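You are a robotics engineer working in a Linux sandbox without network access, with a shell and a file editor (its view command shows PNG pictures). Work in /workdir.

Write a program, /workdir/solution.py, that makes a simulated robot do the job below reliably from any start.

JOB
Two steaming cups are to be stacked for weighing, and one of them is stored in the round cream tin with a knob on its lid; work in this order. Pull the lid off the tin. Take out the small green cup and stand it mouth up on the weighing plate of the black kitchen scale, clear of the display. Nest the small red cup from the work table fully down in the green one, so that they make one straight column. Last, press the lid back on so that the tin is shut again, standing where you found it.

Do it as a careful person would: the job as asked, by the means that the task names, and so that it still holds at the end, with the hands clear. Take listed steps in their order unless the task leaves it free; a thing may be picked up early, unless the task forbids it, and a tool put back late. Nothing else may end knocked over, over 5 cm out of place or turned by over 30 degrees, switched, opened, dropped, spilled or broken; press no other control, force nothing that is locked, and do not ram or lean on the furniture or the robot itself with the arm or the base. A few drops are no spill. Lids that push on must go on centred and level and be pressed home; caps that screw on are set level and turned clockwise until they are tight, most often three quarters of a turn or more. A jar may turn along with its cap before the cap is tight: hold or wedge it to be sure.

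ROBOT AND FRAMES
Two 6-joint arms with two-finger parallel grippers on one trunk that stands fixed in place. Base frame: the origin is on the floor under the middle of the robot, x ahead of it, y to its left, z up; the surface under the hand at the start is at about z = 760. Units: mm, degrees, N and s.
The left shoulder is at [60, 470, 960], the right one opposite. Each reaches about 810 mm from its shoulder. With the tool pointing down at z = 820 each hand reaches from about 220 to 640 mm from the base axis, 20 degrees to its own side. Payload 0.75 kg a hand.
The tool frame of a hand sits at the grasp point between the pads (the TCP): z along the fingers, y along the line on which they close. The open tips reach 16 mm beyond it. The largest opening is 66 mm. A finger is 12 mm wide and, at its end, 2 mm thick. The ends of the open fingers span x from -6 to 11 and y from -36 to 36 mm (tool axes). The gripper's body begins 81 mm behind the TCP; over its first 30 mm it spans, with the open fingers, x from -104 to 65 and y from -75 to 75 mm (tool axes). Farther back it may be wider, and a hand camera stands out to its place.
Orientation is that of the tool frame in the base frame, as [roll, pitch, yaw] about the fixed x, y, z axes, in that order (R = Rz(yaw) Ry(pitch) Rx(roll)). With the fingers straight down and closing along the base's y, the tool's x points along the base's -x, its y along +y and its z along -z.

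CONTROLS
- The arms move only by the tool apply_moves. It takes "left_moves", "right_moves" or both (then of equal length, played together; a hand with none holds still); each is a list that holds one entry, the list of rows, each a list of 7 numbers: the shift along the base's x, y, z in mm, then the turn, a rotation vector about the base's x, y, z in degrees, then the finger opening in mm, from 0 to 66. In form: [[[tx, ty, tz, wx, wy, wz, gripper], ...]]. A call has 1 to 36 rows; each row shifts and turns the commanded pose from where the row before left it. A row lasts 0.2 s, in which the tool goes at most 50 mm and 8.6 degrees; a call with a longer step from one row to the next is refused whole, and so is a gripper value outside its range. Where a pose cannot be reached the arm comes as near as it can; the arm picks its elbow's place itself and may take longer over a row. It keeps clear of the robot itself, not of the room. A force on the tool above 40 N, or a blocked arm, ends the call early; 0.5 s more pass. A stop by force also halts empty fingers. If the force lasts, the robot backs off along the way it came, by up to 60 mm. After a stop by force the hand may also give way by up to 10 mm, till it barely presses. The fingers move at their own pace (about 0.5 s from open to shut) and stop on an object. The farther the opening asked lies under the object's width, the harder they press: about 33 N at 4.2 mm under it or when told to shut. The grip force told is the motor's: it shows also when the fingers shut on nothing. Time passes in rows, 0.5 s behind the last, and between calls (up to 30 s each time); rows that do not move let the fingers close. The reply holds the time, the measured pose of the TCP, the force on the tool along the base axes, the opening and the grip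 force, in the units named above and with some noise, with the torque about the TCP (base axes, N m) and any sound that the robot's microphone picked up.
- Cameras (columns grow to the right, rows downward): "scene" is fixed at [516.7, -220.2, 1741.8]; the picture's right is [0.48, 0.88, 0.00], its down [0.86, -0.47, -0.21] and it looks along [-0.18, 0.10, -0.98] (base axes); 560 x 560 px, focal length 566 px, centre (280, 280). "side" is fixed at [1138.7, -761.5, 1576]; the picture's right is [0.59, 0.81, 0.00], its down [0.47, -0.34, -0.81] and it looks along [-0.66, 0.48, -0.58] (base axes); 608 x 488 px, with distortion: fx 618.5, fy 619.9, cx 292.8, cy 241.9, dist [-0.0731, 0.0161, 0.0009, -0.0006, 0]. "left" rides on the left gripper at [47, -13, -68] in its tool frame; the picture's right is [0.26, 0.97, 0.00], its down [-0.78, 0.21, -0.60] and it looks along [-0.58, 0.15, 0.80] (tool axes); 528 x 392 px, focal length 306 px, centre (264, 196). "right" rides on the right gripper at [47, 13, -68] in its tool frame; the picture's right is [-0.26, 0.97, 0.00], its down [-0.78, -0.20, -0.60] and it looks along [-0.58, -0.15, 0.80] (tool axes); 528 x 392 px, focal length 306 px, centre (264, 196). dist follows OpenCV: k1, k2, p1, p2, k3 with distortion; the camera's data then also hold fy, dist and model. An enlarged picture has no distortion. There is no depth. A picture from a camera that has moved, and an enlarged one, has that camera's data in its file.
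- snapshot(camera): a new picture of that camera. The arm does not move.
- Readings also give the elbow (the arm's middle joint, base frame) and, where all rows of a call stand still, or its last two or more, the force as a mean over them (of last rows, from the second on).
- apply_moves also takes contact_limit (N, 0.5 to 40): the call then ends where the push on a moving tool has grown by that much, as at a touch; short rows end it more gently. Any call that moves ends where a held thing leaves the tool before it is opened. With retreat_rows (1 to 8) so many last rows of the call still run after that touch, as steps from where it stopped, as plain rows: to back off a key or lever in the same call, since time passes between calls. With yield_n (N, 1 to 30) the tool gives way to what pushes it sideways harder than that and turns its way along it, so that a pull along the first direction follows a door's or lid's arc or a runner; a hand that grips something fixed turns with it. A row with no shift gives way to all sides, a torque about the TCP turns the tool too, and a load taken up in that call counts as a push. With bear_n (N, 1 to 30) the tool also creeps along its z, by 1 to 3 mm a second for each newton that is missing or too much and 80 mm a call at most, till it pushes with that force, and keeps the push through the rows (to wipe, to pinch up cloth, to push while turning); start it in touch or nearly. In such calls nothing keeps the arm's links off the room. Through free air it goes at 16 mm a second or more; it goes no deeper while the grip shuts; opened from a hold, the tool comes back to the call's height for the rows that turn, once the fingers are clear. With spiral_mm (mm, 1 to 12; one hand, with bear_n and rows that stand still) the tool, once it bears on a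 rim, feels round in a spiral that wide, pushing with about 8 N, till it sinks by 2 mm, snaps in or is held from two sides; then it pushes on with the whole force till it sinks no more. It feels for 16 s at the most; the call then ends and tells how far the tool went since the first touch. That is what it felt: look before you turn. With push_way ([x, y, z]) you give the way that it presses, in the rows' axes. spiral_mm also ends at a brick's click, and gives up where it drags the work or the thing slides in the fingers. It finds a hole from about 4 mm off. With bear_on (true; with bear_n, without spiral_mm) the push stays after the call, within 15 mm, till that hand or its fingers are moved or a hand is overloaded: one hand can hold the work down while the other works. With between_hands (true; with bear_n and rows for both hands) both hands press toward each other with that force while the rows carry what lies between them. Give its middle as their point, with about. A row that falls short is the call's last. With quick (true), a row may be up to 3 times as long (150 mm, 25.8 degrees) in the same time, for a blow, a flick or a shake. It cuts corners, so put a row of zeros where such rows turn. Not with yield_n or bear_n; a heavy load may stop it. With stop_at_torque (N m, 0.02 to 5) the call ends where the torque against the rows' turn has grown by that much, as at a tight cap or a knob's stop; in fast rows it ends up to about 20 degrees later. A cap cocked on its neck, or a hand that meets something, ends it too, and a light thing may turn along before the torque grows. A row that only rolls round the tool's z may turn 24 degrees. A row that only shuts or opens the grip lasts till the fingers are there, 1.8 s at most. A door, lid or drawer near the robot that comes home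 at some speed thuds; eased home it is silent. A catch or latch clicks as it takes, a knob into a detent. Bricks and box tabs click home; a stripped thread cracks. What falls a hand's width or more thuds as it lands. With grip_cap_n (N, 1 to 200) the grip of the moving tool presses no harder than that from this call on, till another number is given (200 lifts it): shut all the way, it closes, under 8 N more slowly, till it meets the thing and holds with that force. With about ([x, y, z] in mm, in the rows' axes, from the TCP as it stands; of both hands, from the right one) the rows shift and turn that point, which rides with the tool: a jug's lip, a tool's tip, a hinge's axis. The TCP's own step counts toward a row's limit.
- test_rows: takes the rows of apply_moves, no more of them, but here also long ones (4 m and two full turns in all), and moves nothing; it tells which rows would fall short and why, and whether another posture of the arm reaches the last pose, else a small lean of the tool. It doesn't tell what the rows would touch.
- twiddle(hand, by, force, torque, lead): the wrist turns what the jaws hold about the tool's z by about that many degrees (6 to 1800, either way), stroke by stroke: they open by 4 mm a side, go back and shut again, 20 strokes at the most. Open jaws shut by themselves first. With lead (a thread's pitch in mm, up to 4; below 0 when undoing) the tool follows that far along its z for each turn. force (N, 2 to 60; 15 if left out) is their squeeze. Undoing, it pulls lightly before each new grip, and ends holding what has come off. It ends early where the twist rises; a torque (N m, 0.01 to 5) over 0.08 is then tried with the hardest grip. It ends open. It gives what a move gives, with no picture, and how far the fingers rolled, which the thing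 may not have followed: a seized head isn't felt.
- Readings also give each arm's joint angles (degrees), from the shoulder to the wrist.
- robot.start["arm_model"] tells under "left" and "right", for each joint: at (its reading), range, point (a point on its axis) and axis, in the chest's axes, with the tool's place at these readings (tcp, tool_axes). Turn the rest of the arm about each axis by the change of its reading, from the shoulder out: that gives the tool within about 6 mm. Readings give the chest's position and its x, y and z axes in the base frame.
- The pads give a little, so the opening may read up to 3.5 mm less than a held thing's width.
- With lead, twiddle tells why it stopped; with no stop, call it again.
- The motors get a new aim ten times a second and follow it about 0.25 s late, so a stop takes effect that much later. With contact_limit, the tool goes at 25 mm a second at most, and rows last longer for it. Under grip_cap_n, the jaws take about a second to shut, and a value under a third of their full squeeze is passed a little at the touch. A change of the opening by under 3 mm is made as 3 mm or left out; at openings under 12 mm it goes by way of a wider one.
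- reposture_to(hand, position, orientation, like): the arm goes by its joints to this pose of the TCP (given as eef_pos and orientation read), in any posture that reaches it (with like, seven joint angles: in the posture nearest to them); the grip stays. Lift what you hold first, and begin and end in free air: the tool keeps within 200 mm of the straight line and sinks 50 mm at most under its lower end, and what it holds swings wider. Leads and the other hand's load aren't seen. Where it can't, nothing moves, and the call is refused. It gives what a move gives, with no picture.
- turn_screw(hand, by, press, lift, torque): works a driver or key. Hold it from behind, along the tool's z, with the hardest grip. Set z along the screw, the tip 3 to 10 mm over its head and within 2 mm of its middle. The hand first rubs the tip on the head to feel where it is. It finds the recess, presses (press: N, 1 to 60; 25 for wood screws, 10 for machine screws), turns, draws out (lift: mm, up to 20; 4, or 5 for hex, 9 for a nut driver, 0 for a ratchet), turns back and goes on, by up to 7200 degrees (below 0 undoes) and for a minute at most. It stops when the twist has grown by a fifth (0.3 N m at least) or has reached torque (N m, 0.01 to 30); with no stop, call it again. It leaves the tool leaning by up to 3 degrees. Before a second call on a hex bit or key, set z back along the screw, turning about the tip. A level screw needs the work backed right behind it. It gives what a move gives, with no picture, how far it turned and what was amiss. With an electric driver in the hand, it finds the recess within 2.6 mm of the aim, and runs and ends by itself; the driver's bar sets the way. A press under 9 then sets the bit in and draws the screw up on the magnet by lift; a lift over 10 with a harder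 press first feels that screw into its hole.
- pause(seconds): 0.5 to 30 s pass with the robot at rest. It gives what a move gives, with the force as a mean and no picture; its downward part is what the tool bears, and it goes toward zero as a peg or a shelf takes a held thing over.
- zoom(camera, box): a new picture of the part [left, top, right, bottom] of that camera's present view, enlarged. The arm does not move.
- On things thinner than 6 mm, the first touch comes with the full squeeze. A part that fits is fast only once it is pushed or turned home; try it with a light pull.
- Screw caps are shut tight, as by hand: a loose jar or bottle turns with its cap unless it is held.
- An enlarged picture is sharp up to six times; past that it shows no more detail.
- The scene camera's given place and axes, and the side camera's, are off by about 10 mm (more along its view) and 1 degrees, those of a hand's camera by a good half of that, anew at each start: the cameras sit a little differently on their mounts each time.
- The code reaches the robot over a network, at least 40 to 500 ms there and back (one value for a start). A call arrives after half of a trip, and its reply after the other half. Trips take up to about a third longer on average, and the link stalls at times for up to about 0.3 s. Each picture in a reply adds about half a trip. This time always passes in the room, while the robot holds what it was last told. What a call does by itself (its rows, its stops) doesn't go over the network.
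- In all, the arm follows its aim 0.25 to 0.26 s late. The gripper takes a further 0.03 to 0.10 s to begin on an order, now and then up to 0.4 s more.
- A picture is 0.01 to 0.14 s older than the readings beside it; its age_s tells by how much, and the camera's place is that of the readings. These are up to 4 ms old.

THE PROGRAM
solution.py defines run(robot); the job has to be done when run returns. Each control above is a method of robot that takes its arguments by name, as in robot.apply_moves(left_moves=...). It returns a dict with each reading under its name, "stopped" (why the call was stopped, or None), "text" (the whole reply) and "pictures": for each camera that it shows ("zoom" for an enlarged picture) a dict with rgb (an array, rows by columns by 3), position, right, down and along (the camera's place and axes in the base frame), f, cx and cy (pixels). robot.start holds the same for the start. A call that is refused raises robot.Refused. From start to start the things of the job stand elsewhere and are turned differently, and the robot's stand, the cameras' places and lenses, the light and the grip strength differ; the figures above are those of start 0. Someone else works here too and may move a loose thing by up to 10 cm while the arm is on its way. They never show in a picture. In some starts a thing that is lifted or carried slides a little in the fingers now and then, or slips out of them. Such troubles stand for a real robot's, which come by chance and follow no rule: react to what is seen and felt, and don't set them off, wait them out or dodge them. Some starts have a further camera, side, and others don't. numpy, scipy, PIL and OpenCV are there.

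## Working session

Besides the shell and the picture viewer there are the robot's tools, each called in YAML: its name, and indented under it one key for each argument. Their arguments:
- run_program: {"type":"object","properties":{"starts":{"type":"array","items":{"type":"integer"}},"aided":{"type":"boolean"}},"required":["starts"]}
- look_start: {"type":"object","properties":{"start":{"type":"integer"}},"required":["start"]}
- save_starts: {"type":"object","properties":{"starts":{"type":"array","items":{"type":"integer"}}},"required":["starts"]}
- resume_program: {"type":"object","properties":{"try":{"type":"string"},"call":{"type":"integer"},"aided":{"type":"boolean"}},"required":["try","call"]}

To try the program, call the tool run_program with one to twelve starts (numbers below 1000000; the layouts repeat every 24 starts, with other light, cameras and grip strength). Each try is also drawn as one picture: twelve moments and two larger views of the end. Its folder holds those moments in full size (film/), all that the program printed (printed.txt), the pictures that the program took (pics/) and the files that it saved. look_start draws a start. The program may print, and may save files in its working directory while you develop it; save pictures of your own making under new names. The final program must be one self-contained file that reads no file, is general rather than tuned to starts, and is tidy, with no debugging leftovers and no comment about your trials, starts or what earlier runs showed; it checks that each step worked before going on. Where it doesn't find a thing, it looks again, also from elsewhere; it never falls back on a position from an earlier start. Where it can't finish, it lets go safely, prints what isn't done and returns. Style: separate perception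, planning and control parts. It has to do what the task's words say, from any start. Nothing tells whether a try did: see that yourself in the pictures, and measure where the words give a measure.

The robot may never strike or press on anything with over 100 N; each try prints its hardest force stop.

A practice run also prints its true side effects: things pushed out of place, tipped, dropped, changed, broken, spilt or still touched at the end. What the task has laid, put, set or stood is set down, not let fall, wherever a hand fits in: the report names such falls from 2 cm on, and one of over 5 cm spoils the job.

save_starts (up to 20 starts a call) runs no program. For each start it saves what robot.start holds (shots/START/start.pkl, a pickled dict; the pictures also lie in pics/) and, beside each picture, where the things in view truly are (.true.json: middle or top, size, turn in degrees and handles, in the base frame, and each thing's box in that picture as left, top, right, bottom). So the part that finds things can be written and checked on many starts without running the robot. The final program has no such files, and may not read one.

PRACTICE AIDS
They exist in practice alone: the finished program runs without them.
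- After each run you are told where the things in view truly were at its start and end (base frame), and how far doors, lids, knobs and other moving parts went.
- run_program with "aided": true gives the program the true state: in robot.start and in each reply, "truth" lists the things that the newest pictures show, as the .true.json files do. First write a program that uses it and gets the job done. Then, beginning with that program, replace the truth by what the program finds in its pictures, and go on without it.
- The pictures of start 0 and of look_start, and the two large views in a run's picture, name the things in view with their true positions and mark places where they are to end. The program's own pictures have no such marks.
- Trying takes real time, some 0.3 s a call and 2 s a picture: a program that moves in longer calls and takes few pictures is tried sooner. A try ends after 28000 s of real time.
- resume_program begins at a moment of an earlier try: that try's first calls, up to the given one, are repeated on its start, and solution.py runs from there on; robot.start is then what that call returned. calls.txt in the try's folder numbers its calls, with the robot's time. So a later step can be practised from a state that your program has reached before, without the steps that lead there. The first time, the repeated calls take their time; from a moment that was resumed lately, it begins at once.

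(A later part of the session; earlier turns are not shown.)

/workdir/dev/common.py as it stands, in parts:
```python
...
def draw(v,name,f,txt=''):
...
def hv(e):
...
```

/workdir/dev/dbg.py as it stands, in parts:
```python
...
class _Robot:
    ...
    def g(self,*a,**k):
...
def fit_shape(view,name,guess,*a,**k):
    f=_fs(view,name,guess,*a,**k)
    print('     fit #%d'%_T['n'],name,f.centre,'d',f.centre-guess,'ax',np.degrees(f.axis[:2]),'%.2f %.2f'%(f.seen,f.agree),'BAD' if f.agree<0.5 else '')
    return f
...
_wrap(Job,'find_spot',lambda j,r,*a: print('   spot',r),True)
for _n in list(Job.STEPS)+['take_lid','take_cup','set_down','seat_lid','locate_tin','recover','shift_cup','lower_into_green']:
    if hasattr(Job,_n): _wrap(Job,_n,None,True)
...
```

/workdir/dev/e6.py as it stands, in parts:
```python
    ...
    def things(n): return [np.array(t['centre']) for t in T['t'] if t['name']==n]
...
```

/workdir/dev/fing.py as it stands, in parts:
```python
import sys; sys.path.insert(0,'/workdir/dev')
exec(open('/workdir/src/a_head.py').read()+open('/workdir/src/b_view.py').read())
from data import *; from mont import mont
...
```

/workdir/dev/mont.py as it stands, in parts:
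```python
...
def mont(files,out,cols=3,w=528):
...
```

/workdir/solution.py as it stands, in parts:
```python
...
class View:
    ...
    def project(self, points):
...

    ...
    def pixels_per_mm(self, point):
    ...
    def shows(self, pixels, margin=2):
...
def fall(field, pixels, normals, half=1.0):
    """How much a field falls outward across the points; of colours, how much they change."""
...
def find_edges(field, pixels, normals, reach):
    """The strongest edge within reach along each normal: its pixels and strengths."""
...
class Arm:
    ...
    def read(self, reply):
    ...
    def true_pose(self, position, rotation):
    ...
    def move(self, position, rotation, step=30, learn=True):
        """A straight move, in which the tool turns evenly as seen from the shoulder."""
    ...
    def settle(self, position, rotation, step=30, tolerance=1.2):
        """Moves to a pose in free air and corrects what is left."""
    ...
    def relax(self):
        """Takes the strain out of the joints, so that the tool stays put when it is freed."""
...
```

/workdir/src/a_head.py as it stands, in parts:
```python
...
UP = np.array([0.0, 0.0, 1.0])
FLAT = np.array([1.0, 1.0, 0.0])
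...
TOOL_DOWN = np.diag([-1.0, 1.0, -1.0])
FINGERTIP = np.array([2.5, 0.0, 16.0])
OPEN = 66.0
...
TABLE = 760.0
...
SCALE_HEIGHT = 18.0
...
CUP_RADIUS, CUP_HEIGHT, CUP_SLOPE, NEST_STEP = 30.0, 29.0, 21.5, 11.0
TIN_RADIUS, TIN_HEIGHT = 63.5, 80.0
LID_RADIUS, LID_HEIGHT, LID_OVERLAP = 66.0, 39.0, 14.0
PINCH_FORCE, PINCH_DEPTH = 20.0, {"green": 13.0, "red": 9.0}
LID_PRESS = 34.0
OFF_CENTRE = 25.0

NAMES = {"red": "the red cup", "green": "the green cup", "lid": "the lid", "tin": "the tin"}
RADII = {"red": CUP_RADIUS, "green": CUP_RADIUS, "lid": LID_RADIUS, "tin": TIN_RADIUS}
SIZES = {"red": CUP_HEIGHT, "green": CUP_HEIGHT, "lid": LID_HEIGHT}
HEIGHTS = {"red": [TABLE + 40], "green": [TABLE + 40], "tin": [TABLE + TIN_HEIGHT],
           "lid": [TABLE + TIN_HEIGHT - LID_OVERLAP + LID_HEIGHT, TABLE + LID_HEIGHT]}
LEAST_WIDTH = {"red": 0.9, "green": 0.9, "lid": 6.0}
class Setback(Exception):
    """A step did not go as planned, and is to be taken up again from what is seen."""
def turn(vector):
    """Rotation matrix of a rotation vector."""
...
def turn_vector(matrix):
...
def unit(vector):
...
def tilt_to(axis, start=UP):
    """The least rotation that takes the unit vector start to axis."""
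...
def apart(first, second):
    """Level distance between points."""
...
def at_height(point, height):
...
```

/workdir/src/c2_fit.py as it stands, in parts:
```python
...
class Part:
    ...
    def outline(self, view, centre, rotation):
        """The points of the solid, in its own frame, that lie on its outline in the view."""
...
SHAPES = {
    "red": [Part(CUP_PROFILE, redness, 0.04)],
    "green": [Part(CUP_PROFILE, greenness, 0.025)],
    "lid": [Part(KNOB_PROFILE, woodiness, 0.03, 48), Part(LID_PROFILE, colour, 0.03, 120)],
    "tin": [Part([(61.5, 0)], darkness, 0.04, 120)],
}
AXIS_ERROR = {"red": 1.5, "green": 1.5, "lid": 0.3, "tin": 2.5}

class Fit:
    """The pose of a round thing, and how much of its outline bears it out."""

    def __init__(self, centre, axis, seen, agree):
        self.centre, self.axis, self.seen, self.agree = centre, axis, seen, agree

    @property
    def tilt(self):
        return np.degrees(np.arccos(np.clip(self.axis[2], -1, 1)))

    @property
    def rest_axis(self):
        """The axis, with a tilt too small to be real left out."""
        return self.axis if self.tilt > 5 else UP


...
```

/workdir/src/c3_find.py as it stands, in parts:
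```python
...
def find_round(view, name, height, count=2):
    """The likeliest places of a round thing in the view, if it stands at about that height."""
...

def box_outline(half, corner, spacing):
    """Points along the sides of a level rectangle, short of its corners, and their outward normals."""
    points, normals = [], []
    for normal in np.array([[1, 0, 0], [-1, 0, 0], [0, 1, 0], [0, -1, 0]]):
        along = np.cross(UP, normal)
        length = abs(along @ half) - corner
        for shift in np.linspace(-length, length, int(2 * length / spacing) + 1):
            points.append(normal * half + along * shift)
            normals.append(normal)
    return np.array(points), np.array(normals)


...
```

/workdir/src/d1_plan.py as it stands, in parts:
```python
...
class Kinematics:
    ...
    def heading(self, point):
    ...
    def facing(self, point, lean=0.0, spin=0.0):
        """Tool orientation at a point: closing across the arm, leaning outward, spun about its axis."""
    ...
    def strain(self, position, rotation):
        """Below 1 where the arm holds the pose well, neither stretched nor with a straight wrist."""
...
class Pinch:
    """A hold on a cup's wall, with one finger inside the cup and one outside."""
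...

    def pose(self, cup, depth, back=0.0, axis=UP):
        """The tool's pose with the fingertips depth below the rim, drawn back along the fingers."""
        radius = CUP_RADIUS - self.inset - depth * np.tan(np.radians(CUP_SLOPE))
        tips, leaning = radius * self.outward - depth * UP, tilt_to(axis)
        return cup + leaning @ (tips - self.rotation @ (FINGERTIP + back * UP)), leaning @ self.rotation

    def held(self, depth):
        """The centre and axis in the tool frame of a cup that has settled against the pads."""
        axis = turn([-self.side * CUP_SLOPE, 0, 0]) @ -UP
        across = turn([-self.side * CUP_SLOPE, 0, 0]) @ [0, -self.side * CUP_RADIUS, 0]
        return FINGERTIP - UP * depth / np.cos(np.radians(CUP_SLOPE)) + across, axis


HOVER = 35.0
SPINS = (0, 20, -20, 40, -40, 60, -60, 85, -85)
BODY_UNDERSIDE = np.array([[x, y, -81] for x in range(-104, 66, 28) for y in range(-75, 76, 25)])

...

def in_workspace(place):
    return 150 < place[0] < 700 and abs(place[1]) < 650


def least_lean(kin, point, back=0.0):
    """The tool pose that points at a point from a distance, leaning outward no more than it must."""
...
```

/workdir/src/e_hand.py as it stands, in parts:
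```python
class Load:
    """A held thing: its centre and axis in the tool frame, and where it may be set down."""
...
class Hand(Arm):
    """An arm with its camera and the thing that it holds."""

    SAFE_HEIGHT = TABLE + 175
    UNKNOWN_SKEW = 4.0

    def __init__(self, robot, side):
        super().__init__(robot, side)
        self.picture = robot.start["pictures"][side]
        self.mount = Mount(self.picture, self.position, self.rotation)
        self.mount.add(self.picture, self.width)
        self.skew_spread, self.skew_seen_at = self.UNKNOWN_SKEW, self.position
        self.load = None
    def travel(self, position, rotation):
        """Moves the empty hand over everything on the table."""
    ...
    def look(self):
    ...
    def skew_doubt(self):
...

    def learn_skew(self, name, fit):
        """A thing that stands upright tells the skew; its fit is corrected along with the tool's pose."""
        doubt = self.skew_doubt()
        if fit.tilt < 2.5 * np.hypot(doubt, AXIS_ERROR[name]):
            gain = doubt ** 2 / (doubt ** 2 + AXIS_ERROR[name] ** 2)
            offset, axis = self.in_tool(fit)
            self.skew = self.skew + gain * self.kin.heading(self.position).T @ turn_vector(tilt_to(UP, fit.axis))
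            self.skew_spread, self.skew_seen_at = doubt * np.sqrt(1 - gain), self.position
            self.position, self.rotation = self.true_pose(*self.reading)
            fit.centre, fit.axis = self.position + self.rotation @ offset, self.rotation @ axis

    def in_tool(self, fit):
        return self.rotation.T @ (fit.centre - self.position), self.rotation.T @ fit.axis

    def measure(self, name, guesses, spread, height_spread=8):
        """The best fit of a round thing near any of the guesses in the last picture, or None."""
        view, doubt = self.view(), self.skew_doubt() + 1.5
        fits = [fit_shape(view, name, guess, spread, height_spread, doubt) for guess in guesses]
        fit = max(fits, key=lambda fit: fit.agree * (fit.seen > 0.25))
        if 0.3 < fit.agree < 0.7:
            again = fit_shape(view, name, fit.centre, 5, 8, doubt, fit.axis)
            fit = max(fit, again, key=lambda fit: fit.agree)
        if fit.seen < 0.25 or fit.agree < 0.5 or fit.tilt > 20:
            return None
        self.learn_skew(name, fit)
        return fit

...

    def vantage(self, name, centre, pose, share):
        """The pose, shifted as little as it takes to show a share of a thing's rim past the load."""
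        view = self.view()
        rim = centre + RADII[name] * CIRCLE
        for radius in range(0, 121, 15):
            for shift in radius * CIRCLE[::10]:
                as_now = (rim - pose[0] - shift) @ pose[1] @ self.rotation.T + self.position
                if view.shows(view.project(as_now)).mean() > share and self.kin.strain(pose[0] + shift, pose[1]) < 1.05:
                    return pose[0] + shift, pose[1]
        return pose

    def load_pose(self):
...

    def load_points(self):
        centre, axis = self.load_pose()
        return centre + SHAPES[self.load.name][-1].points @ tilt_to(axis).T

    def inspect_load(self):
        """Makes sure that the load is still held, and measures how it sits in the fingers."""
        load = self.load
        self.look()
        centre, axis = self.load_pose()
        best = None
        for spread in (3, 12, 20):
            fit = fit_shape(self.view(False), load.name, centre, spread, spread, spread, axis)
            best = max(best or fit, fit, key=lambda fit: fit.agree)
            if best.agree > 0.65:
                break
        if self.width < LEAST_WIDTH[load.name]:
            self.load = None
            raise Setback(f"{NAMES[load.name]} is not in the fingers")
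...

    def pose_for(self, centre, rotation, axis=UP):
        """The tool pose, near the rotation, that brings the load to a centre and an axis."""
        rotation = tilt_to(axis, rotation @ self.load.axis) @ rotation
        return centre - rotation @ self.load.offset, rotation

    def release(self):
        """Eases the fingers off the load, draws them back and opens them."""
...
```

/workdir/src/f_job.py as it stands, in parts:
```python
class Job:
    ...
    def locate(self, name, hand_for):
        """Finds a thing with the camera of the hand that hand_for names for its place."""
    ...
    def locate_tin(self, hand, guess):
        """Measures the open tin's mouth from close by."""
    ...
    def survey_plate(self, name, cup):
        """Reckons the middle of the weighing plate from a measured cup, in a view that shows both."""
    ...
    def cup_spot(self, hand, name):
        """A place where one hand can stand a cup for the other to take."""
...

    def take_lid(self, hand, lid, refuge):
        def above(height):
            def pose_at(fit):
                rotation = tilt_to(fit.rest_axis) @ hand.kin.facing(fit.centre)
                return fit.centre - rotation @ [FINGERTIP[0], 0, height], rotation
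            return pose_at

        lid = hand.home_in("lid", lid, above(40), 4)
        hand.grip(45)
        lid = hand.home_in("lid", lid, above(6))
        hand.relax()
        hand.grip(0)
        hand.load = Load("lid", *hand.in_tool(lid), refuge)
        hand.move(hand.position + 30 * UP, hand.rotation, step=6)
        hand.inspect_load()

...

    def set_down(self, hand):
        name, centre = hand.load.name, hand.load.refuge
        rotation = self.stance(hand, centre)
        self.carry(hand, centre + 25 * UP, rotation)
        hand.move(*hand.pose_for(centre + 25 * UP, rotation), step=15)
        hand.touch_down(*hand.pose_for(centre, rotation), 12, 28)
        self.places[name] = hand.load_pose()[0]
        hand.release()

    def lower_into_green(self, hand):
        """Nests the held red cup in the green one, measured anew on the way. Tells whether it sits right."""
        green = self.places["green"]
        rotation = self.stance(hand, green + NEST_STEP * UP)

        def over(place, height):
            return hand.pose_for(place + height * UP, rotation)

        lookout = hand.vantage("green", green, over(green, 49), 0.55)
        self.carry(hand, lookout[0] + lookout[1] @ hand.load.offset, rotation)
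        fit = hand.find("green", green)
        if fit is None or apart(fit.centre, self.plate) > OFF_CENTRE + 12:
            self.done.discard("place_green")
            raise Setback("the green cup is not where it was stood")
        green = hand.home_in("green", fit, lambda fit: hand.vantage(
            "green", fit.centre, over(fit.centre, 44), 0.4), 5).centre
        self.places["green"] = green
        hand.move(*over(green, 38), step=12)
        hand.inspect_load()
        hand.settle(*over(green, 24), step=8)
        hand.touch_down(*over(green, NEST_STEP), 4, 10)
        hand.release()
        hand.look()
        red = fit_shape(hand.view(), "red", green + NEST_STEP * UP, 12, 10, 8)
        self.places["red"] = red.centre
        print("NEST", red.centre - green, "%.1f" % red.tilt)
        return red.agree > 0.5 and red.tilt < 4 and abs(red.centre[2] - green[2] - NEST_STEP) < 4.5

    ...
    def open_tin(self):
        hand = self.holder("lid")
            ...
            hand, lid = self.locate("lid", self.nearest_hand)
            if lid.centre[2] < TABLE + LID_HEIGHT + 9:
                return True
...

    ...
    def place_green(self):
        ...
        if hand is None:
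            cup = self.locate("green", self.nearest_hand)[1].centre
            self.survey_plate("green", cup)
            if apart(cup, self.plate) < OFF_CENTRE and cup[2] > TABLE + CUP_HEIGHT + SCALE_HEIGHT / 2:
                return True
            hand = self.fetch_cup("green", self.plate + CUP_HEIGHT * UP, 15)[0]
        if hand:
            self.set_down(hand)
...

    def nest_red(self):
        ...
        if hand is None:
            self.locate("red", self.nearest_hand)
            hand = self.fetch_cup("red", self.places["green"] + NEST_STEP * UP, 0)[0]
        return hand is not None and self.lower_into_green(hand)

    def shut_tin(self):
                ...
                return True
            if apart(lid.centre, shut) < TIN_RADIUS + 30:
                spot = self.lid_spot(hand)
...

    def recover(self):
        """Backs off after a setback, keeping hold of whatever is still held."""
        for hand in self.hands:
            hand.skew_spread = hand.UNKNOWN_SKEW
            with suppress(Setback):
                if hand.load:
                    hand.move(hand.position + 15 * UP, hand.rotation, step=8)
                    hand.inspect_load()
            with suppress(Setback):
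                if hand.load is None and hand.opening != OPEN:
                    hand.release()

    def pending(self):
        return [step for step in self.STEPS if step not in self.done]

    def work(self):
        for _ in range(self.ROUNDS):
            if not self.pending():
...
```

View /workdir/view/m.png

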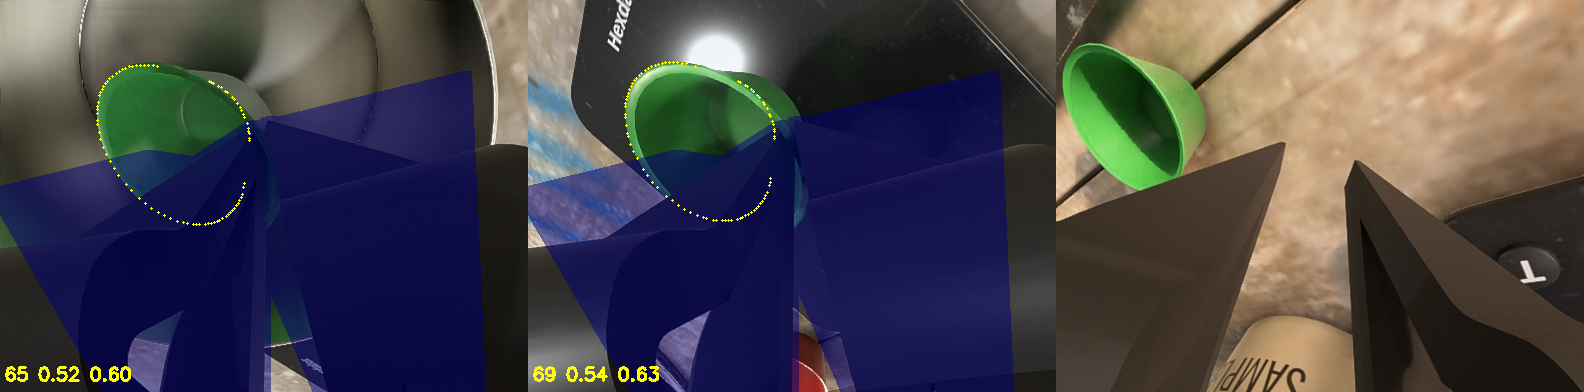

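```bash
cd /workdir; python3 - <<'E'
import pickle
L=pickle.load(open('runs/023_start16/log.pkl','rb'))
for e in L:
    if 88<e['n']<104: print(e['n'],e.get('pos'),[t['centre'] for t in e['truth'] if t['name']=='steaming cup'])
M=pickle.load(open('runs/023_start16/mv.pkl','rb'))
for m in M:
    if 90<m[0]<98: print(m[:7])
E
cat > dev/ed.py <<'E'
def sub(f,a,b,n=1):
    f='/workdir/'+f; s=open(f).read(); assert a in s,(f,a); open(f,'w').write(s.replace(a,b) if n==0 else s.replace(a,b,n))
def between(f,a,b,new):
    f='/workdir/'+f; s=open(f).read(); i=s.index(a); j=s.index(b,i+1) if b else len(s); open(f,'w').write(s[:i]+new+s[j:])
E
cd dev; python3 - <<'E'
from ed import *
C='src/c2_fit.py'
between(C,'class Fit:',None,'''LEANINGS = {"red": (30, 61), "green": (30, 61), "lid": (20, 40), "tin": ()}


def body_points(name, centre, axis):
    return centre + SHAPES[name][-1].points @ tilt_to(axis).T


def fallen_axes(name):
    """The axes that a thing may have after a fall."""
    axes = [turn(UP * azimuth) @ turn([0, tilt, 0]) @ UP for tilt in LEANINGS[name] for azimuth in range(0, 360, 30)]
    return axes + [turn([0, 179, 0]) @ UP] * (name in CUPS)


class Fit:
    """The pose of a round thing, and how much of its outline bears it out."""

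    def __init__(self, centre, axis=UP, seen=0.0, agree=0.0):
        self.centre, self.axis, self.seen, self.agree = centre, axis, seen, agree

    @property
    def tilt(self):
        return np.degrees(np.arccos(np.clip(self.axis[2], -1, 1)))

    @property
    def rest_axis(self):
        """The axis, with a tilt too small to be real left out."""
        return self.axis if self.tilt > 6 else UP


def search_shape(view, parts, fields, guess, spread, height_spread, pinned):
    """The centre near the guess where the outline has the most contrast."""
    scale = view.pixels_per_mm(guess.centre)
    step = max(2.5 / scale, spread / 16)
    across = np.arange(-spread, spread + step / 2, step)
    heights = np.linspace(-height_spread, height_spread, 2 * int(np.ceil(height_spread / 6)) + 1)
    shifts = np.stack(np.meshgrid(across, across, heights), -1).reshape(-1, 3)
    centres = guess.centre + shifts - np.outer(shifts @ pinned, pinned)
    rotation, score = tilt_to(guess.axis), 0.0
    for part, field in zip(parts, fields):
        pixels = view.project(centres[:, None] + part.outline(view, guess.centre, rotation)[::2] @ rotation.T)
        drop = np.clip(fall(field, pixels, part.normals[::2], max(1.5, 0.7 * step * scale)) / part.contrast, -2, 5)
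        score = score + (drop * view.shows(pixels)).mean(1)
    return centres[score.argmax()]


def fit_shape(view, name, guess, spread, height_spread, tilt_spread, pinned=np.zeros(3)):
    """Fits a round thing to its outline. The spreads tell how well the guess is known;
    along a pinned direction, its centre and axis are known exactly."""
    parts = SHAPES[name]
    fields = [np.ascontiguousarray(part.field(view)) for part in parts]
    guessed = tilt_to(guess.axis)

    def rotation_of(x):
        return guessed @ turn(np.r_[x[3:], 0])

    state = np.r_[search_shape(view, parts, fields, guess, spread, height_spread, pinned), 0, 0]
    scale = view.pixels_per_mm(guess.centre)
    for reach in (max(4, 3 * scale), max(3, 1.6 * scale), 2.5, 2):
        rotation = rotation_of(state)
        points = [part.outline(view, state[:3], rotation) for part in parts]
        edges, visible, strong = [], [], []
        for part, field, own in zip(parts, fields, points):
            pixels = view.project(state[:3] + own @ rotation.T)
            found, strength = find_edges(field, pixels, part.normals, reach)
            edges.append(found)
            visible.append(view.shows(pixels) & view.shows(found))
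            strong.append(strength > part.contrast)
        used = np.concatenate(visible) & np.concatenate(strong)
        points, edges = np.vstack(points), np.vstack(edges)
        normals = np.vstack([part.normals for part in parts])

        def misfit(x):
            return ((edges - view.project(x[:3] + points @ rotation_of(x).T)) * normals).sum(1)

        def cost(x):
            robust = misfit(x)[used] / (0.12 * reach)
            robust = np.sign(robust) * np.sqrt(np.log1p(robust ** 2))
            shift, swing = x[:3] - guess.centre, np.degrees(rotation_of(x)[:, 2] - guess.axis)
            return np.r_[0.4 * robust, shift[2] / height_spread, x[3:] / tilt_spread,
                         3 * shift @ pinned, 2 * swing @ pinned]
        state = least_squares(cost, state, max_nfev=20).x
    good = np.split(used & (np.abs(misfit(state)) < 1.2), np.cumsum([len(v) for v in visible])[:-1])
    return Fit(state[:3], rotation_of(state)[:, 2], min(v.mean() for v in visible),
               min(g.sum() / max(v.sum(), 1) for g, v in zip(good, visible)))


def best_fit(view, name, guesses, spread, height_spread, tilt_spread):
    """The best fit from any of the guesses, or None where the picture bears none out."""
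    def merit(fit):
        sunk = name in CUPS and body_points(name, fit.centre, fit.axis)[:, 2].min() < TABLE - 7
        return fit.agree * (fit.seen > 0.25 and not sunk)

    fit = max((fit_shape(view, name, guess, spread, height_spread, tilt_spread) for guess in guesses), key=merit)
    if 0.3 < fit.agree < 0.8:
        fit = max(fit, fit_shape(view, name, fit, 4, 8, tilt_spread), key=merit)
    return fit if merit(fit) > 0.5 else None

''')
sub('src/c3_find.py','''def box_outline(''','''def find_pose(view, name, guess, tilt_spread):
    """The pose of a round thing at the guess or anywhere in the view, upright or fallen, or None."""
    places = [place for height in HEIGHTS[name] for place in find_round(view, name, height)]
    lift = 12.0 * (name in CUPS)
    fit = best_fit(view, name, [Fit(guess)] + [Fit(place + lift * UP) for place in places], 20, 18, tilt_spread)
    if LEANINGS[name] and places and (fit is None or fit.agree < 0.72):
        place = min(places, key=lambda place: apart(place, fit.centre if fit else guess))
        guesses = [Fit(place + lift * axis, axis) for axis in fallen_axes(name)]
        fallen = best_fit(view, name, guesses, 18, 24, 15)
        if fallen and fallen.agree > (fit.agree + 0.1 if fit else 0.6):
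            return fallen
    return fit


def box_outline(''')
A='src/a_head.py'
sub(A,'NAMES = {','CUPS = ("red", "green")\nNAMES = {')
sub(A,'"red": [TABLE + 40], "green": [TABLE + 40]','"red": [TABLE + 30], "green": [TABLE + 30]')
H='src/e_hand.py'
sub(H,'UNKNOWN_SKEW = 4.0','UNKNOWN_SKEW, MOST_SKEW = 4.0, 9.0')
between(H,'    def learn_skew','    def in_tool','''    def learn_skew(self, name, fit):
        """A thing that stands upright tells the skew; its fit is corrected along with the tool's pose."""
        doubt = self.skew_doubt()
        error = self.kin.heading(self.position).T @ turn_vector(tilt_to(UP, fit.axis))
        if np.linalg.norm(self.skew + error) < self.MOST_SKEW:
            gain = doubt ** 2 / (doubt ** 2 + AXIS_ERROR[name] ** 2)
            offset, axis = self.in_tool(fit)
            self.skew = self.skew + gain * error
            self.skew_spread, self.skew_seen_at = doubt * np.sqrt(1 - gain), self.position
            self.position, self.rotation = self.true_pose(*self.reading)
            fit.centre, fit.axis = self.position + self.rotation @ offset, self.rotation @ axis
        return fit

''')
between(H,'    def measure','    def vantage','''    def measure(self, name, guess, spread):
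        """The pose of a round thing near the guess in the last picture, or None."""
        fit = best_fit(self.view(), name, [guess], spread, 8, self.skew_doubt() + 1.5)
        return fit and self.learn_skew(name, fit)

    def find(self, name, place):
        """Looks for a thing at a place and anywhere else in the camera's view."""
        self.look()
        fit = find_pose(self.view(), name, place, self.skew_doubt() + 1.5)
        return fit and self.learn_skew(name, fit)

    def home_in(self, name, fit, pose_at, tolerance=1.5):
        """Goes to the pose that a thing's place calls for, measuring that place anew as it goes."""
        for _ in range(5):
            self.move(*pose_at(fit), step=20)
            self.look()
            fit = self.measure(name, Fit(fit.centre, fit.rest_axis), 9)
            if fit is None:
                raise Setback(f"{NAMES[name]} is not where it was seen")
            if np.linalg.norm(self.position - pose_at(fit)[0]) < tolerance:
                break
        return fit

''')
between(H,'    def load_points','    def pose_for','''    def load_points(self):
        return body_points(self.load.name, *self.load_pose())

    def inspect_load(self):
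        """Makes sure that the load is still held, and measures how it sits between the pads."""
        load = self.load
        if self.width < LEAST_WIDTH[load.name]:
            raise Setback(f"{NAMES[load.name]} is not in the fingers")
        self.look()
        view, guess = self.view(False), Fit(*self.load_pose())
        pinned = self.rotation[:, 1] * (load.name in CUPS)
        near, wide = (fit_shape(view, load.name, guess, spread, spread, spread, pinned) for spread in (4, 14))
        fit = wide if wide.agree > near.agree + 0.1 else near
        if fit.agree > 0.45:
            load.offset, load.axis = self.in_tool(fit)

''')
P='src/d1_plan.py'
sub(P,'''        across = turn([-self.side * CUP_SLOPE, 0, 0]) @ [0, -self.side * CUP_RADIUS, 0]''','''        across = turn([-self.side * CUP_SLOPE, 0, 0]) @ [0, -self.side * (CUP_RADIUS - 2.5), 0]''')
between(P,'BODY_UNDERSIDE =','def in_workspace','''GRIPPER = np.array([[x, y, -81] for x in range(-104, 66, 28) for y in range(-75, 76, 25)] + [[70, 0, -68]]
                   + [[x * depth, y * half, z] for x in (-1, 1) for y in (-1, 1)
                      for depth, half, z in ((6, 12, 8), (12, 20, -5), (18, 31, -27), (28, 37, -52))])


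def pose_cost(kin, pose, things, own):
    """Below 1 where the arm reaches a pose well and the gripper stays clear of the table and of
    the things, but for those that stand at the place own."""
    position, rotation = pose
    points = position + GRIPPER @ rotation.T
    overlap = TABLE + 6 - points[:, 2].min()
    for name, place in things.items():
        if apart(place, own) > RADII[name]:
            inside = np.minimum(RADII[name] - apart(points, place), place[2] - points[:, 2])
            overlap = max(overlap, inside.max() + 10)
    twist = np.abs(turn_vector(kin.facing(position).T @ rotation)[2])
    return max(kin.strain(position, rotation) * 0.97, 0.6) + 0.0003 * twist + (overlap > 0) * (0.5 + overlap / 20)


def standing_cost(kin, pose, things, own):
    """The cost of a pose and of hovering over it."""
    return max(pose_cost(kin, pose, things, own), 0.97 * kin.strain(pose[0] + HOVER * UP, pose[1]))


def plan_pinch(kin, cup, things, target=None):
    """The best pinch on a cup, as (cost, pinch); with a target, it also has to stand the cup there.
    In the tin the fingers stand upright at the widest gap; elsewhere they lie along the cup's wall."""
    from_tin = (cup.centre - things["tin"]) * FLAT
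    in_tin = np.linalg.norm(from_tin) < TIN_RADIUS
    plans = []
    for side in (1, -1):
        onward = 0.0 if target is None else min(
            standing_cost(kin, Pinch(kin, target, spin, side, CUP_SLOPE).pose(Fit(target), 14), things, target)
            for spin in SPINS)
        for tilt in (0,) if in_tin else (CUP_SLOPE, 28, 34, 0):
            for spin in SPINS:
                pinch = Pinch(kin, cup.centre, spin, side, tilt)
                if in_tin:
                    toward_wall = from_tin @ pinch.outward
                    pinch.inset = float(np.clip(7.5 + 0.5 * toward_wall, 0, 7.5))
                    take = pose_cost(kin, pinch.pose(cup, -HOVER), things, cup.centre) + max(toward_wall - 6, 0)
                    dislike = 0.03 * toward_wall
                else:
                    pose = pinch.pose(cup, 10)
                    take = standing_cost(kin, pose, things, cup.centre)
                    dislike = 0.1 * (tilt != CUP_SLOPE) + abs(tilt - CUP_SLOPE) / 80 + 0.3 * pose[1][2, 2]
                cost = max(take, onward)
                plans.append((100 * max(cost - 1, 0) + take + 0.3 * onward + dislike, cost, pinch))
    return min(plans, key=lambda plan: plan[0])[1:]


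def plan_knob_hold(kin, lid, things):
    """The tool rotation for the lid's knob: along the lid's axis, or as near to that as the arm gets."""
    if lid.tilt < 6:
        return kin.facing(lid.centre)
    hinge = unit(np.cross(UP, lid.axis))
    level = [np.array([np.cross(across, -UP), across, -UP]).T for across in (hinge, -hinge)]
    options = [(turn(hinge * (lid.tilt - short)) @ rotation, short) for rotation in level for short in (0, 10, 20, 30)]
    return min(options, key=lambda option: pose_cost(kin, (lid.centre, option[0]), things, lid.centre)
               + option[1] / 100)[0]


def plan_turn_over(kin, cup, things):
    """For a cup that lies mouth down: two leaning tool rotations, one to grip it across its foot
    and one, with the other side of the hand down, that lays it on its side."""
    def best(leans, spin, point):
        options = [(kin.heading(point) @ turn(UP * swing) @ turn([0, -lean, 0]) @ turn(UP * spin) @ TOOL_DOWN, lean)
                   for swing in range(-120, 121, 15) for lean in leans]
        return min(options, key=lambda option: pose_cost(kin, (point, option[0]), things, point) - option[1] / 100)

    grip, lean = best((35, 40, 45), 0, cup.centre + 24 * UP)
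    return grip, best((85 - lean,), 180, cup.centre + 42 * UP)[0]


''')
between(P,'    def pose(self, cup','    def held','''    def pose(self, cup, depth, back=0.0):
        """The tool's pose with the fingertips depth below the rim, drawn back along the fingers."""
        radius = CUP_RADIUS - self.inset - depth * np.tan(np.radians(CUP_SLOPE))
        tips, leaning = radius * self.outward - depth * UP, tilt_to(cup.rest_axis)
        return cup.centre + leaning @ (tips - self.rotation @ (FINGERTIP + back * UP)), leaning @ self.rotation

''')
F='src/f_job.py'
between(F,'    def take_lid','    def set_down','''    def others(self, name):
        return {other: place for other, place in self.places.items() if other != name}

    def take_lid(self, hand, lid, refuge):
        rotation = plan_knob_hold(hand.kin, lid, self.others("lid"))

        def above(height):
            return lambda fit: (fit.centre - rotation @ [FINGERTIP[0], 0, height], rotation)

        hand.move(*above(90)(lid))
        lid = hand.home_in("lid", lid, above(40), 4)
        hand.grip(45)
        lid = hand.home_in("lid", lid, above(6))
        hand.relax()
        hand.grip(0)
        hand.load = Load("lid", *hand.in_tool(lid), refuge)
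        hand.move(hand.position + 30 * UP, hand.rotation, step=6)
        hand.inspect_load()

    def take_cup(self, hand, name, target, refuge):
        """Pinches a cup so that it can be stood on the target."""
        cup = self.locate(name, lambda _: hand)[1]
        if cup.tilt > LYING:
            raise Setback(f"{NAMES[name]} has fallen over")
        mouth = hand.measure("tin", Fit(at_height(cup.centre, TABLE + TIN_HEIGHT)), 35)
        if mouth:
            self.locate_tin(hand, mouth.centre)
            cup = hand.measure(name, cup, 12) or cup
        pinch = plan_pinch(hand.kin, cup, self.others(name), target)[1]
        nested = name == "red" and apart(cup.centre, self.places["green"]) < 25
        depth = NEST_STEP - 4 if nested else PINCH_DEPTH[name]
        hand.travel(*pinch.pose(cup, 0, 70))
        hand.grip(pinch.OPENING)
        cup = hand.home_in(name, cup, lambda fit: pinch.pose(fit, 0, 9))
        hand.move(*pinch.pose(cup, 1), step=4)
        hand.move(*pinch.pose(cup, depth), step=4)
        hand.relax()
        hand.grip(0, PINCH_FORCE)
        hand.load = Load(name, *pinch.held(depth), cup.centre if refuge is None else refuge)
        hand.move(hand.position + 30 * UP, hand.rotation, step=8)
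        hand.inspect_load()

    def fetch_cup(self, name, cup, target, leeway):
        """Takes up a cup that is to go to the target, or to within leeway of it, and returns the hand.
        Where no hand can do both, the cup is stood where both reach it instead."""
        others = self.others(name)
        for short in range(0, leeway + 1, 5):
            stands = [target + short * unit((hand.kin.shoulder - target) * FLAT) for hand in self.hands]
            costs = [plan_pinch(hand.kin, cup, others, stand)[0] for hand, stand in zip(self.hands, stands)]
            if min(costs) < 1:
                hand, stand = self.hands[np.argmin(costs)], stands[np.argmin(costs)]
                self.take_cup(hand, name, stand, stand if name == "green" else None)
                return hand
        hand = min(self.hands, key=lambda hand: plan_pinch(hand.kin, cup, others)[0])
        spot = self.cup_spot(hand, name)
        self.take_cup(hand, name, spot, spot)
        self.set_down(hand)
        return None

    def standing_cup(self, name):
        """Finds a cup; one that has fallen over is first set on its foot again."""
        for _ in range(4):
            hand, cup = self.locate(name, self.nearest_hand)
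            if cup.tilt < LYING:
                return cup
            if cup.tilt < 120:
                self.tip_upright(hand, cup)
            else:
                self.turn_over(hand, name, cup)
        raise Setback(f"{NAMES[name]} does not stand up")

    def tip_upright(self, hand, cup):
        """Tips a cup that lies on its side onto its foot, by a push at the top of its rim."""
        mouth = unit(cup.axis * FLAT)
        top = cup.centre + CUP_RADIUS * unit(UP - cup.axis * cup.axis[2])
        rotation = least_lean(hand.kin, top, 10)[1]
        tin = self.places["tin"]
        hand.grip(0, PINCH_FORCE)
        for ahead, height, step in ((22, 40, 30), (22, -10, 8), (-26, -10, 4), (-26, 40, 10)):
            tips = top + ahead * mouth + height * UP
            if apart(top, tin) < TIN_RADIUS:
                tips -= max(apart(tips, tin) - TIN_RADIUS + 22, 0) * unit((tips - tin) * FLAT)
            hand.move(tips - rotation @ FINGERTIP, rotation, step)
        hand.grip(OPEN)

    def turn_over(self, hand, name, cup):
        """Lays a cup that is mouth down on its side."""
        grip, lay = plan_turn_over(hand.kin, cup, self.others(name))

        def across(back):
            return lambda fit: (fit.centre + 17 * UP - grip @ [FINGERTIP[0], 0, 8 + back], grip)

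        hand.travel(*across(90)(cup))
        cup = hand.home_in(name, cup, across(35), 2)
        hand.settle(*across(0)(cup), step=8)
        hand.relax()
        hand.grip(0, PINCH_FORCE)
        offset, axis = hand.in_tool(cup)
        hand.move(hand.position + 70 * UP, grip, step=10)
        hand.move(hand.position, lay)
        low = cup.centre + (CUP_RADIUS + 6) * UP
        hand.settle(low - lay @ offset, lay, step=8)
        hand.release()

    def stance(self, hand, centre):
        """The best tool rotation with which to hold the load upright at a place."""
        poses = [hand.pose_for(centre, hand.kin.facing(centre, spin=spin)) for spin in SPINS]
        return min(poses, key=lambda pose: standing_cost(hand.kin, pose, self.others(hand.load.name), centre))[1]

    def carry(self, hand, centre, rotation):
        """Brings the load to a place in the air, no higher than the things on the way call for."""
        name = hand.load.name
        way = np.linspace(hand.load_pose()[0], centre, 40)
        ground = np.full(len(way), TABLE + SCALE_HEIGHT)
        for other, place in self.others(name).items():
            ground = np.maximum(ground, place[2] * (apart(way, place) < RADII[name] + RADII[other] + 25))
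        ground = self.CLEARANCE + np.minimum(np.maximum.accumulate(ground), np.maximum.accumulate(ground[::-1])[::-1])
        rise = ground[0] - hand.load_points()[:, 2].min()
        if rise > 4:
            hand.move(hand.position + rise * UP, hand.rotation, step=15)
        steps = np.diff(ground)
        for at in [*(np.flatnonzero(steps > 0) + 1), *np.flatnonzero(steps < 0)]:
            hand.move(*hand.pose_for(at_height(way[at], ground[at] + SIZES[name]), rotation), step=22)
        hand.move(*hand.pose_for(at_height(centre, max(ground[-1] + SIZES[name], centre[2])), rotation), step=22)
        hand.inspect_load()

''')
sub(F,'''fit_shape(hand.view(), "red", green + NEST_STEP * UP, 12, 10, 8)''','''fit_shape(hand.view(), "red", Fit(green + NEST_STEP * UP), 12, 10, 8)''')
sub(F,'''            cup = self.locate("green", self.nearest_hand)[1].centre
            self.survey_plate("green", cup)
            if apart(cup, self.plate) < OFF_CENTRE and cup[2] > TABLE + CUP_HEIGHT + SCALE_HEIGHT / 2:
                return True
            hand = self.fetch_cup("green", self.plate + CUP_HEIGHT * UP, 15)[0]
''','''            cup = self.standing_cup("green")
            self.survey_plate("green", cup.centre)
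            if apart(cup.centre, self.plate) < OFF_CENTRE and cup.tilt < 6:
                return True
            hand = self.fetch_cup("green", cup, self.plate + CUP_HEIGHT * UP, 15)
''')
sub(F,'''            self.locate("red", self.nearest_hand)
            hand = self.fetch_cup("red", self.places["green"] + NEST_STEP * UP, 0)[0]
''','''            hand = self.fetch_cup("red", self.standing_cup("red"), self.places["green"] + NEST_STEP * UP, 0)
''')
sub(F,'''            if apart(lid.centre, shut) < TIN_RADIUS + 30:''','''            if not lies_on_table(lid):''')
sub(F,'''            if lid.centre[2] < TABLE + LID_HEIGHT + 9:''','''            if lies_on_table(lid):''')
sub(P,'def in_workspace','''def lies_on_table(lid):
    return lid.centre[2] < TABLE + LID_HEIGHT + 9 and lid.tilt < 6


def in_workspace''')
sub(A,'OFF_CENTRE = 25.0','OFF_CENTRE = 22.0\nLYING = 42.0')
between(F,'    def recover','    def pending','''    def recover(self):
        """Backs off after a setback, keeping hold of whatever is still held."""
        for hand in self.hands:
            hand.skew_spread = hand.UNKNOWN_SKEW
            with suppress(Setback):
                if hand.opening != OPEN:
                    hand.move(hand.position + 15 * UP, hand.rotation, step=8)
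            if hand.load and hand.width < LEAST_WIDTH[hand.load.name]:
                self.places[hand.load.name] = at_height(hand.load_pose()[0], TABLE + SIZES[hand.load.name])
                hand.load = None
            with suppress(Setback):
                if hand.load:
                    hand.inspect_load()
                elif hand.opening != OPEN:
                    hand.release()

''')
D='dev/dbg.py'
sub(D,"'d',f.centre-guess,","'d',f.centre-guess.centre,")
sub(D,"    print('     fit #%d'","    if f.agree>0.4: print('     fit #%d'")
sub(D,"'ax',np.degrees(f.axis[:2]),","'ax',np.degrees(f.axis[:2]),'/%.0f'%f.tilt,")
sub(D,"'shift_cup',","'tip_upright','turn_over',")
E
cd ..; cat src/*.py dev/dbg.py > solution.py; python3 -c "import solution"; cd dev; cat > t13.py <<'E'
from common import *
def show(run,name,sel,n=4):
    L=pickle.load(open(f'/workdir/runs/{run}/log.pkl','rb'))
    es=[e for e in L if e['cam'] in('left','right') and any(sel(t) for t in e['truth']) and not e['load']][:n]
    for e in es:
        t=[t for t in e['truth'] if sel(t)][0]; v=hv(e); t0=time.time()
        f=find_pose(v,name,np.array(t['centre'])+[15,-20,0],4)
        print(run,e['n'],t['centre'],t['tilt'],f and (f.centre,f.axis*10,'%.0f %.2f %.2f'%(f.tilt,f.seen,f.agree)),'%.1fs'%(time.time()-t0),[p for h in HEIGHTS[name] for p in find_round(v,name,h)] if f is None else '')
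        ims.append(draw(v,name,f) if f else v.rgb[:,:,::-1].copy())
ims=[]
show('023_start11','red',lambda t:t['name']=='steaming cup' and t['tilt']>50,4)
show('021_start22','lid',lambda t:t['name']=='lid' and t['tilt']>30,4)
mont(ims,'/workdir/view/m.png',4,400)
E
python3 t13.py
```

```text
90 None [[280.0, 5.0, 775.0], [472.0, 273.0, 775.0]]
92 [257.59961797  48.19985542 930.29503042] [[280.0, 5.0, 775.0], [472.0, 273.0, 775.0]]
96 [308.7996737   35.57934012 810.3150601 ] [[255.0, -41.0, 775.0], [472.0, 273.0, 775.0]]
102 [264.39941743  46.19981296 941.77414804] [[255.0, -41.0, 775.0], [472.0, 273.0, 775.0]]
(91, 'locate', 'left', [257.6, 48.2, 930.4], [-178.7, -0.8, 115.4], [-5.9, 16.0, -2.6], 65.9)
(93, 'take_cup', 'left', [325.7, 50.0, 869.9], [-157.6, -0.3, 135.8], [-3.5, 4.1, 2.9], 65.9)
(94, 'take_cup', 'left', [325.8, 49.9, 869.9], [-157.6, -0.3, 135.8], [-5.2, 5.4, 2.8], 20.2)
(95, 'take_cup', 'left', [309.1, 35.7, 811.9], [-157.3, -1.0, 135.6], [1.6, -0.3, 4.1], 20.2)
(97, 'recover', 'left', [308.8, 35.3, 811.8], [-157.2, -1.0, 135.7], [3.9, -6.5, -1.5], 20.2)
023_start11 119 [459.0, -13.0, 801.0] 61 (array([467.5, -32.2, 808.7]), array([ 3.4, -7.9,  5.1]), '59 1.00 0.76') 1.4s 
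023_start11 122 [459.0, -13.0, 801.0] 61 (array([467.9, -21. , 806.2]), array([ 3.5, -8. ,  4.8]), '61 1.00 0.74') 1.6s 
023_start11 126 [459.0, -13.0, 801.0] 61 (array([468.8, -20.3, 805.6]), array([ 3.6, -8. ,  4.9]), '61 1.00 0.77') 1.6s 
023_start11 130 [459.0, -13.0, 801.0] 61 (array([467.4, -21.7, 804.6]), array([ 3.2, -8.3,  4.6]), '63 1.00 0.71') 1.6s 
021_start22 237 [347.0, -455.0, 821.0] 43 (array([ 353.6, -468.3,  834.2]), array([ 1. , -6.8,  7.3]), '43 0.99 0.75') 2.2s 
021_start22 239 [347.0, -455.0, 821.0] 43 (array([ 353.6, -467.2,  831.9]), array([ 1.2, -6.9,  7.2]), '44 0.57 0.75') 3.2s 
021_start22 242 [347.0, -455.0, 821.0] 43 None 2.6s [array([ 332.5, -465. ,  865. ]), array([ 365., -465.,  799.])]
021_start22 246 [347.0, -455.0, 821.0] 43 (array([ 348.9, -466.4,  833.6]), array([ 1.1, -6.8,  7.3]), '43 1.00 0.60') 2.2s 
```

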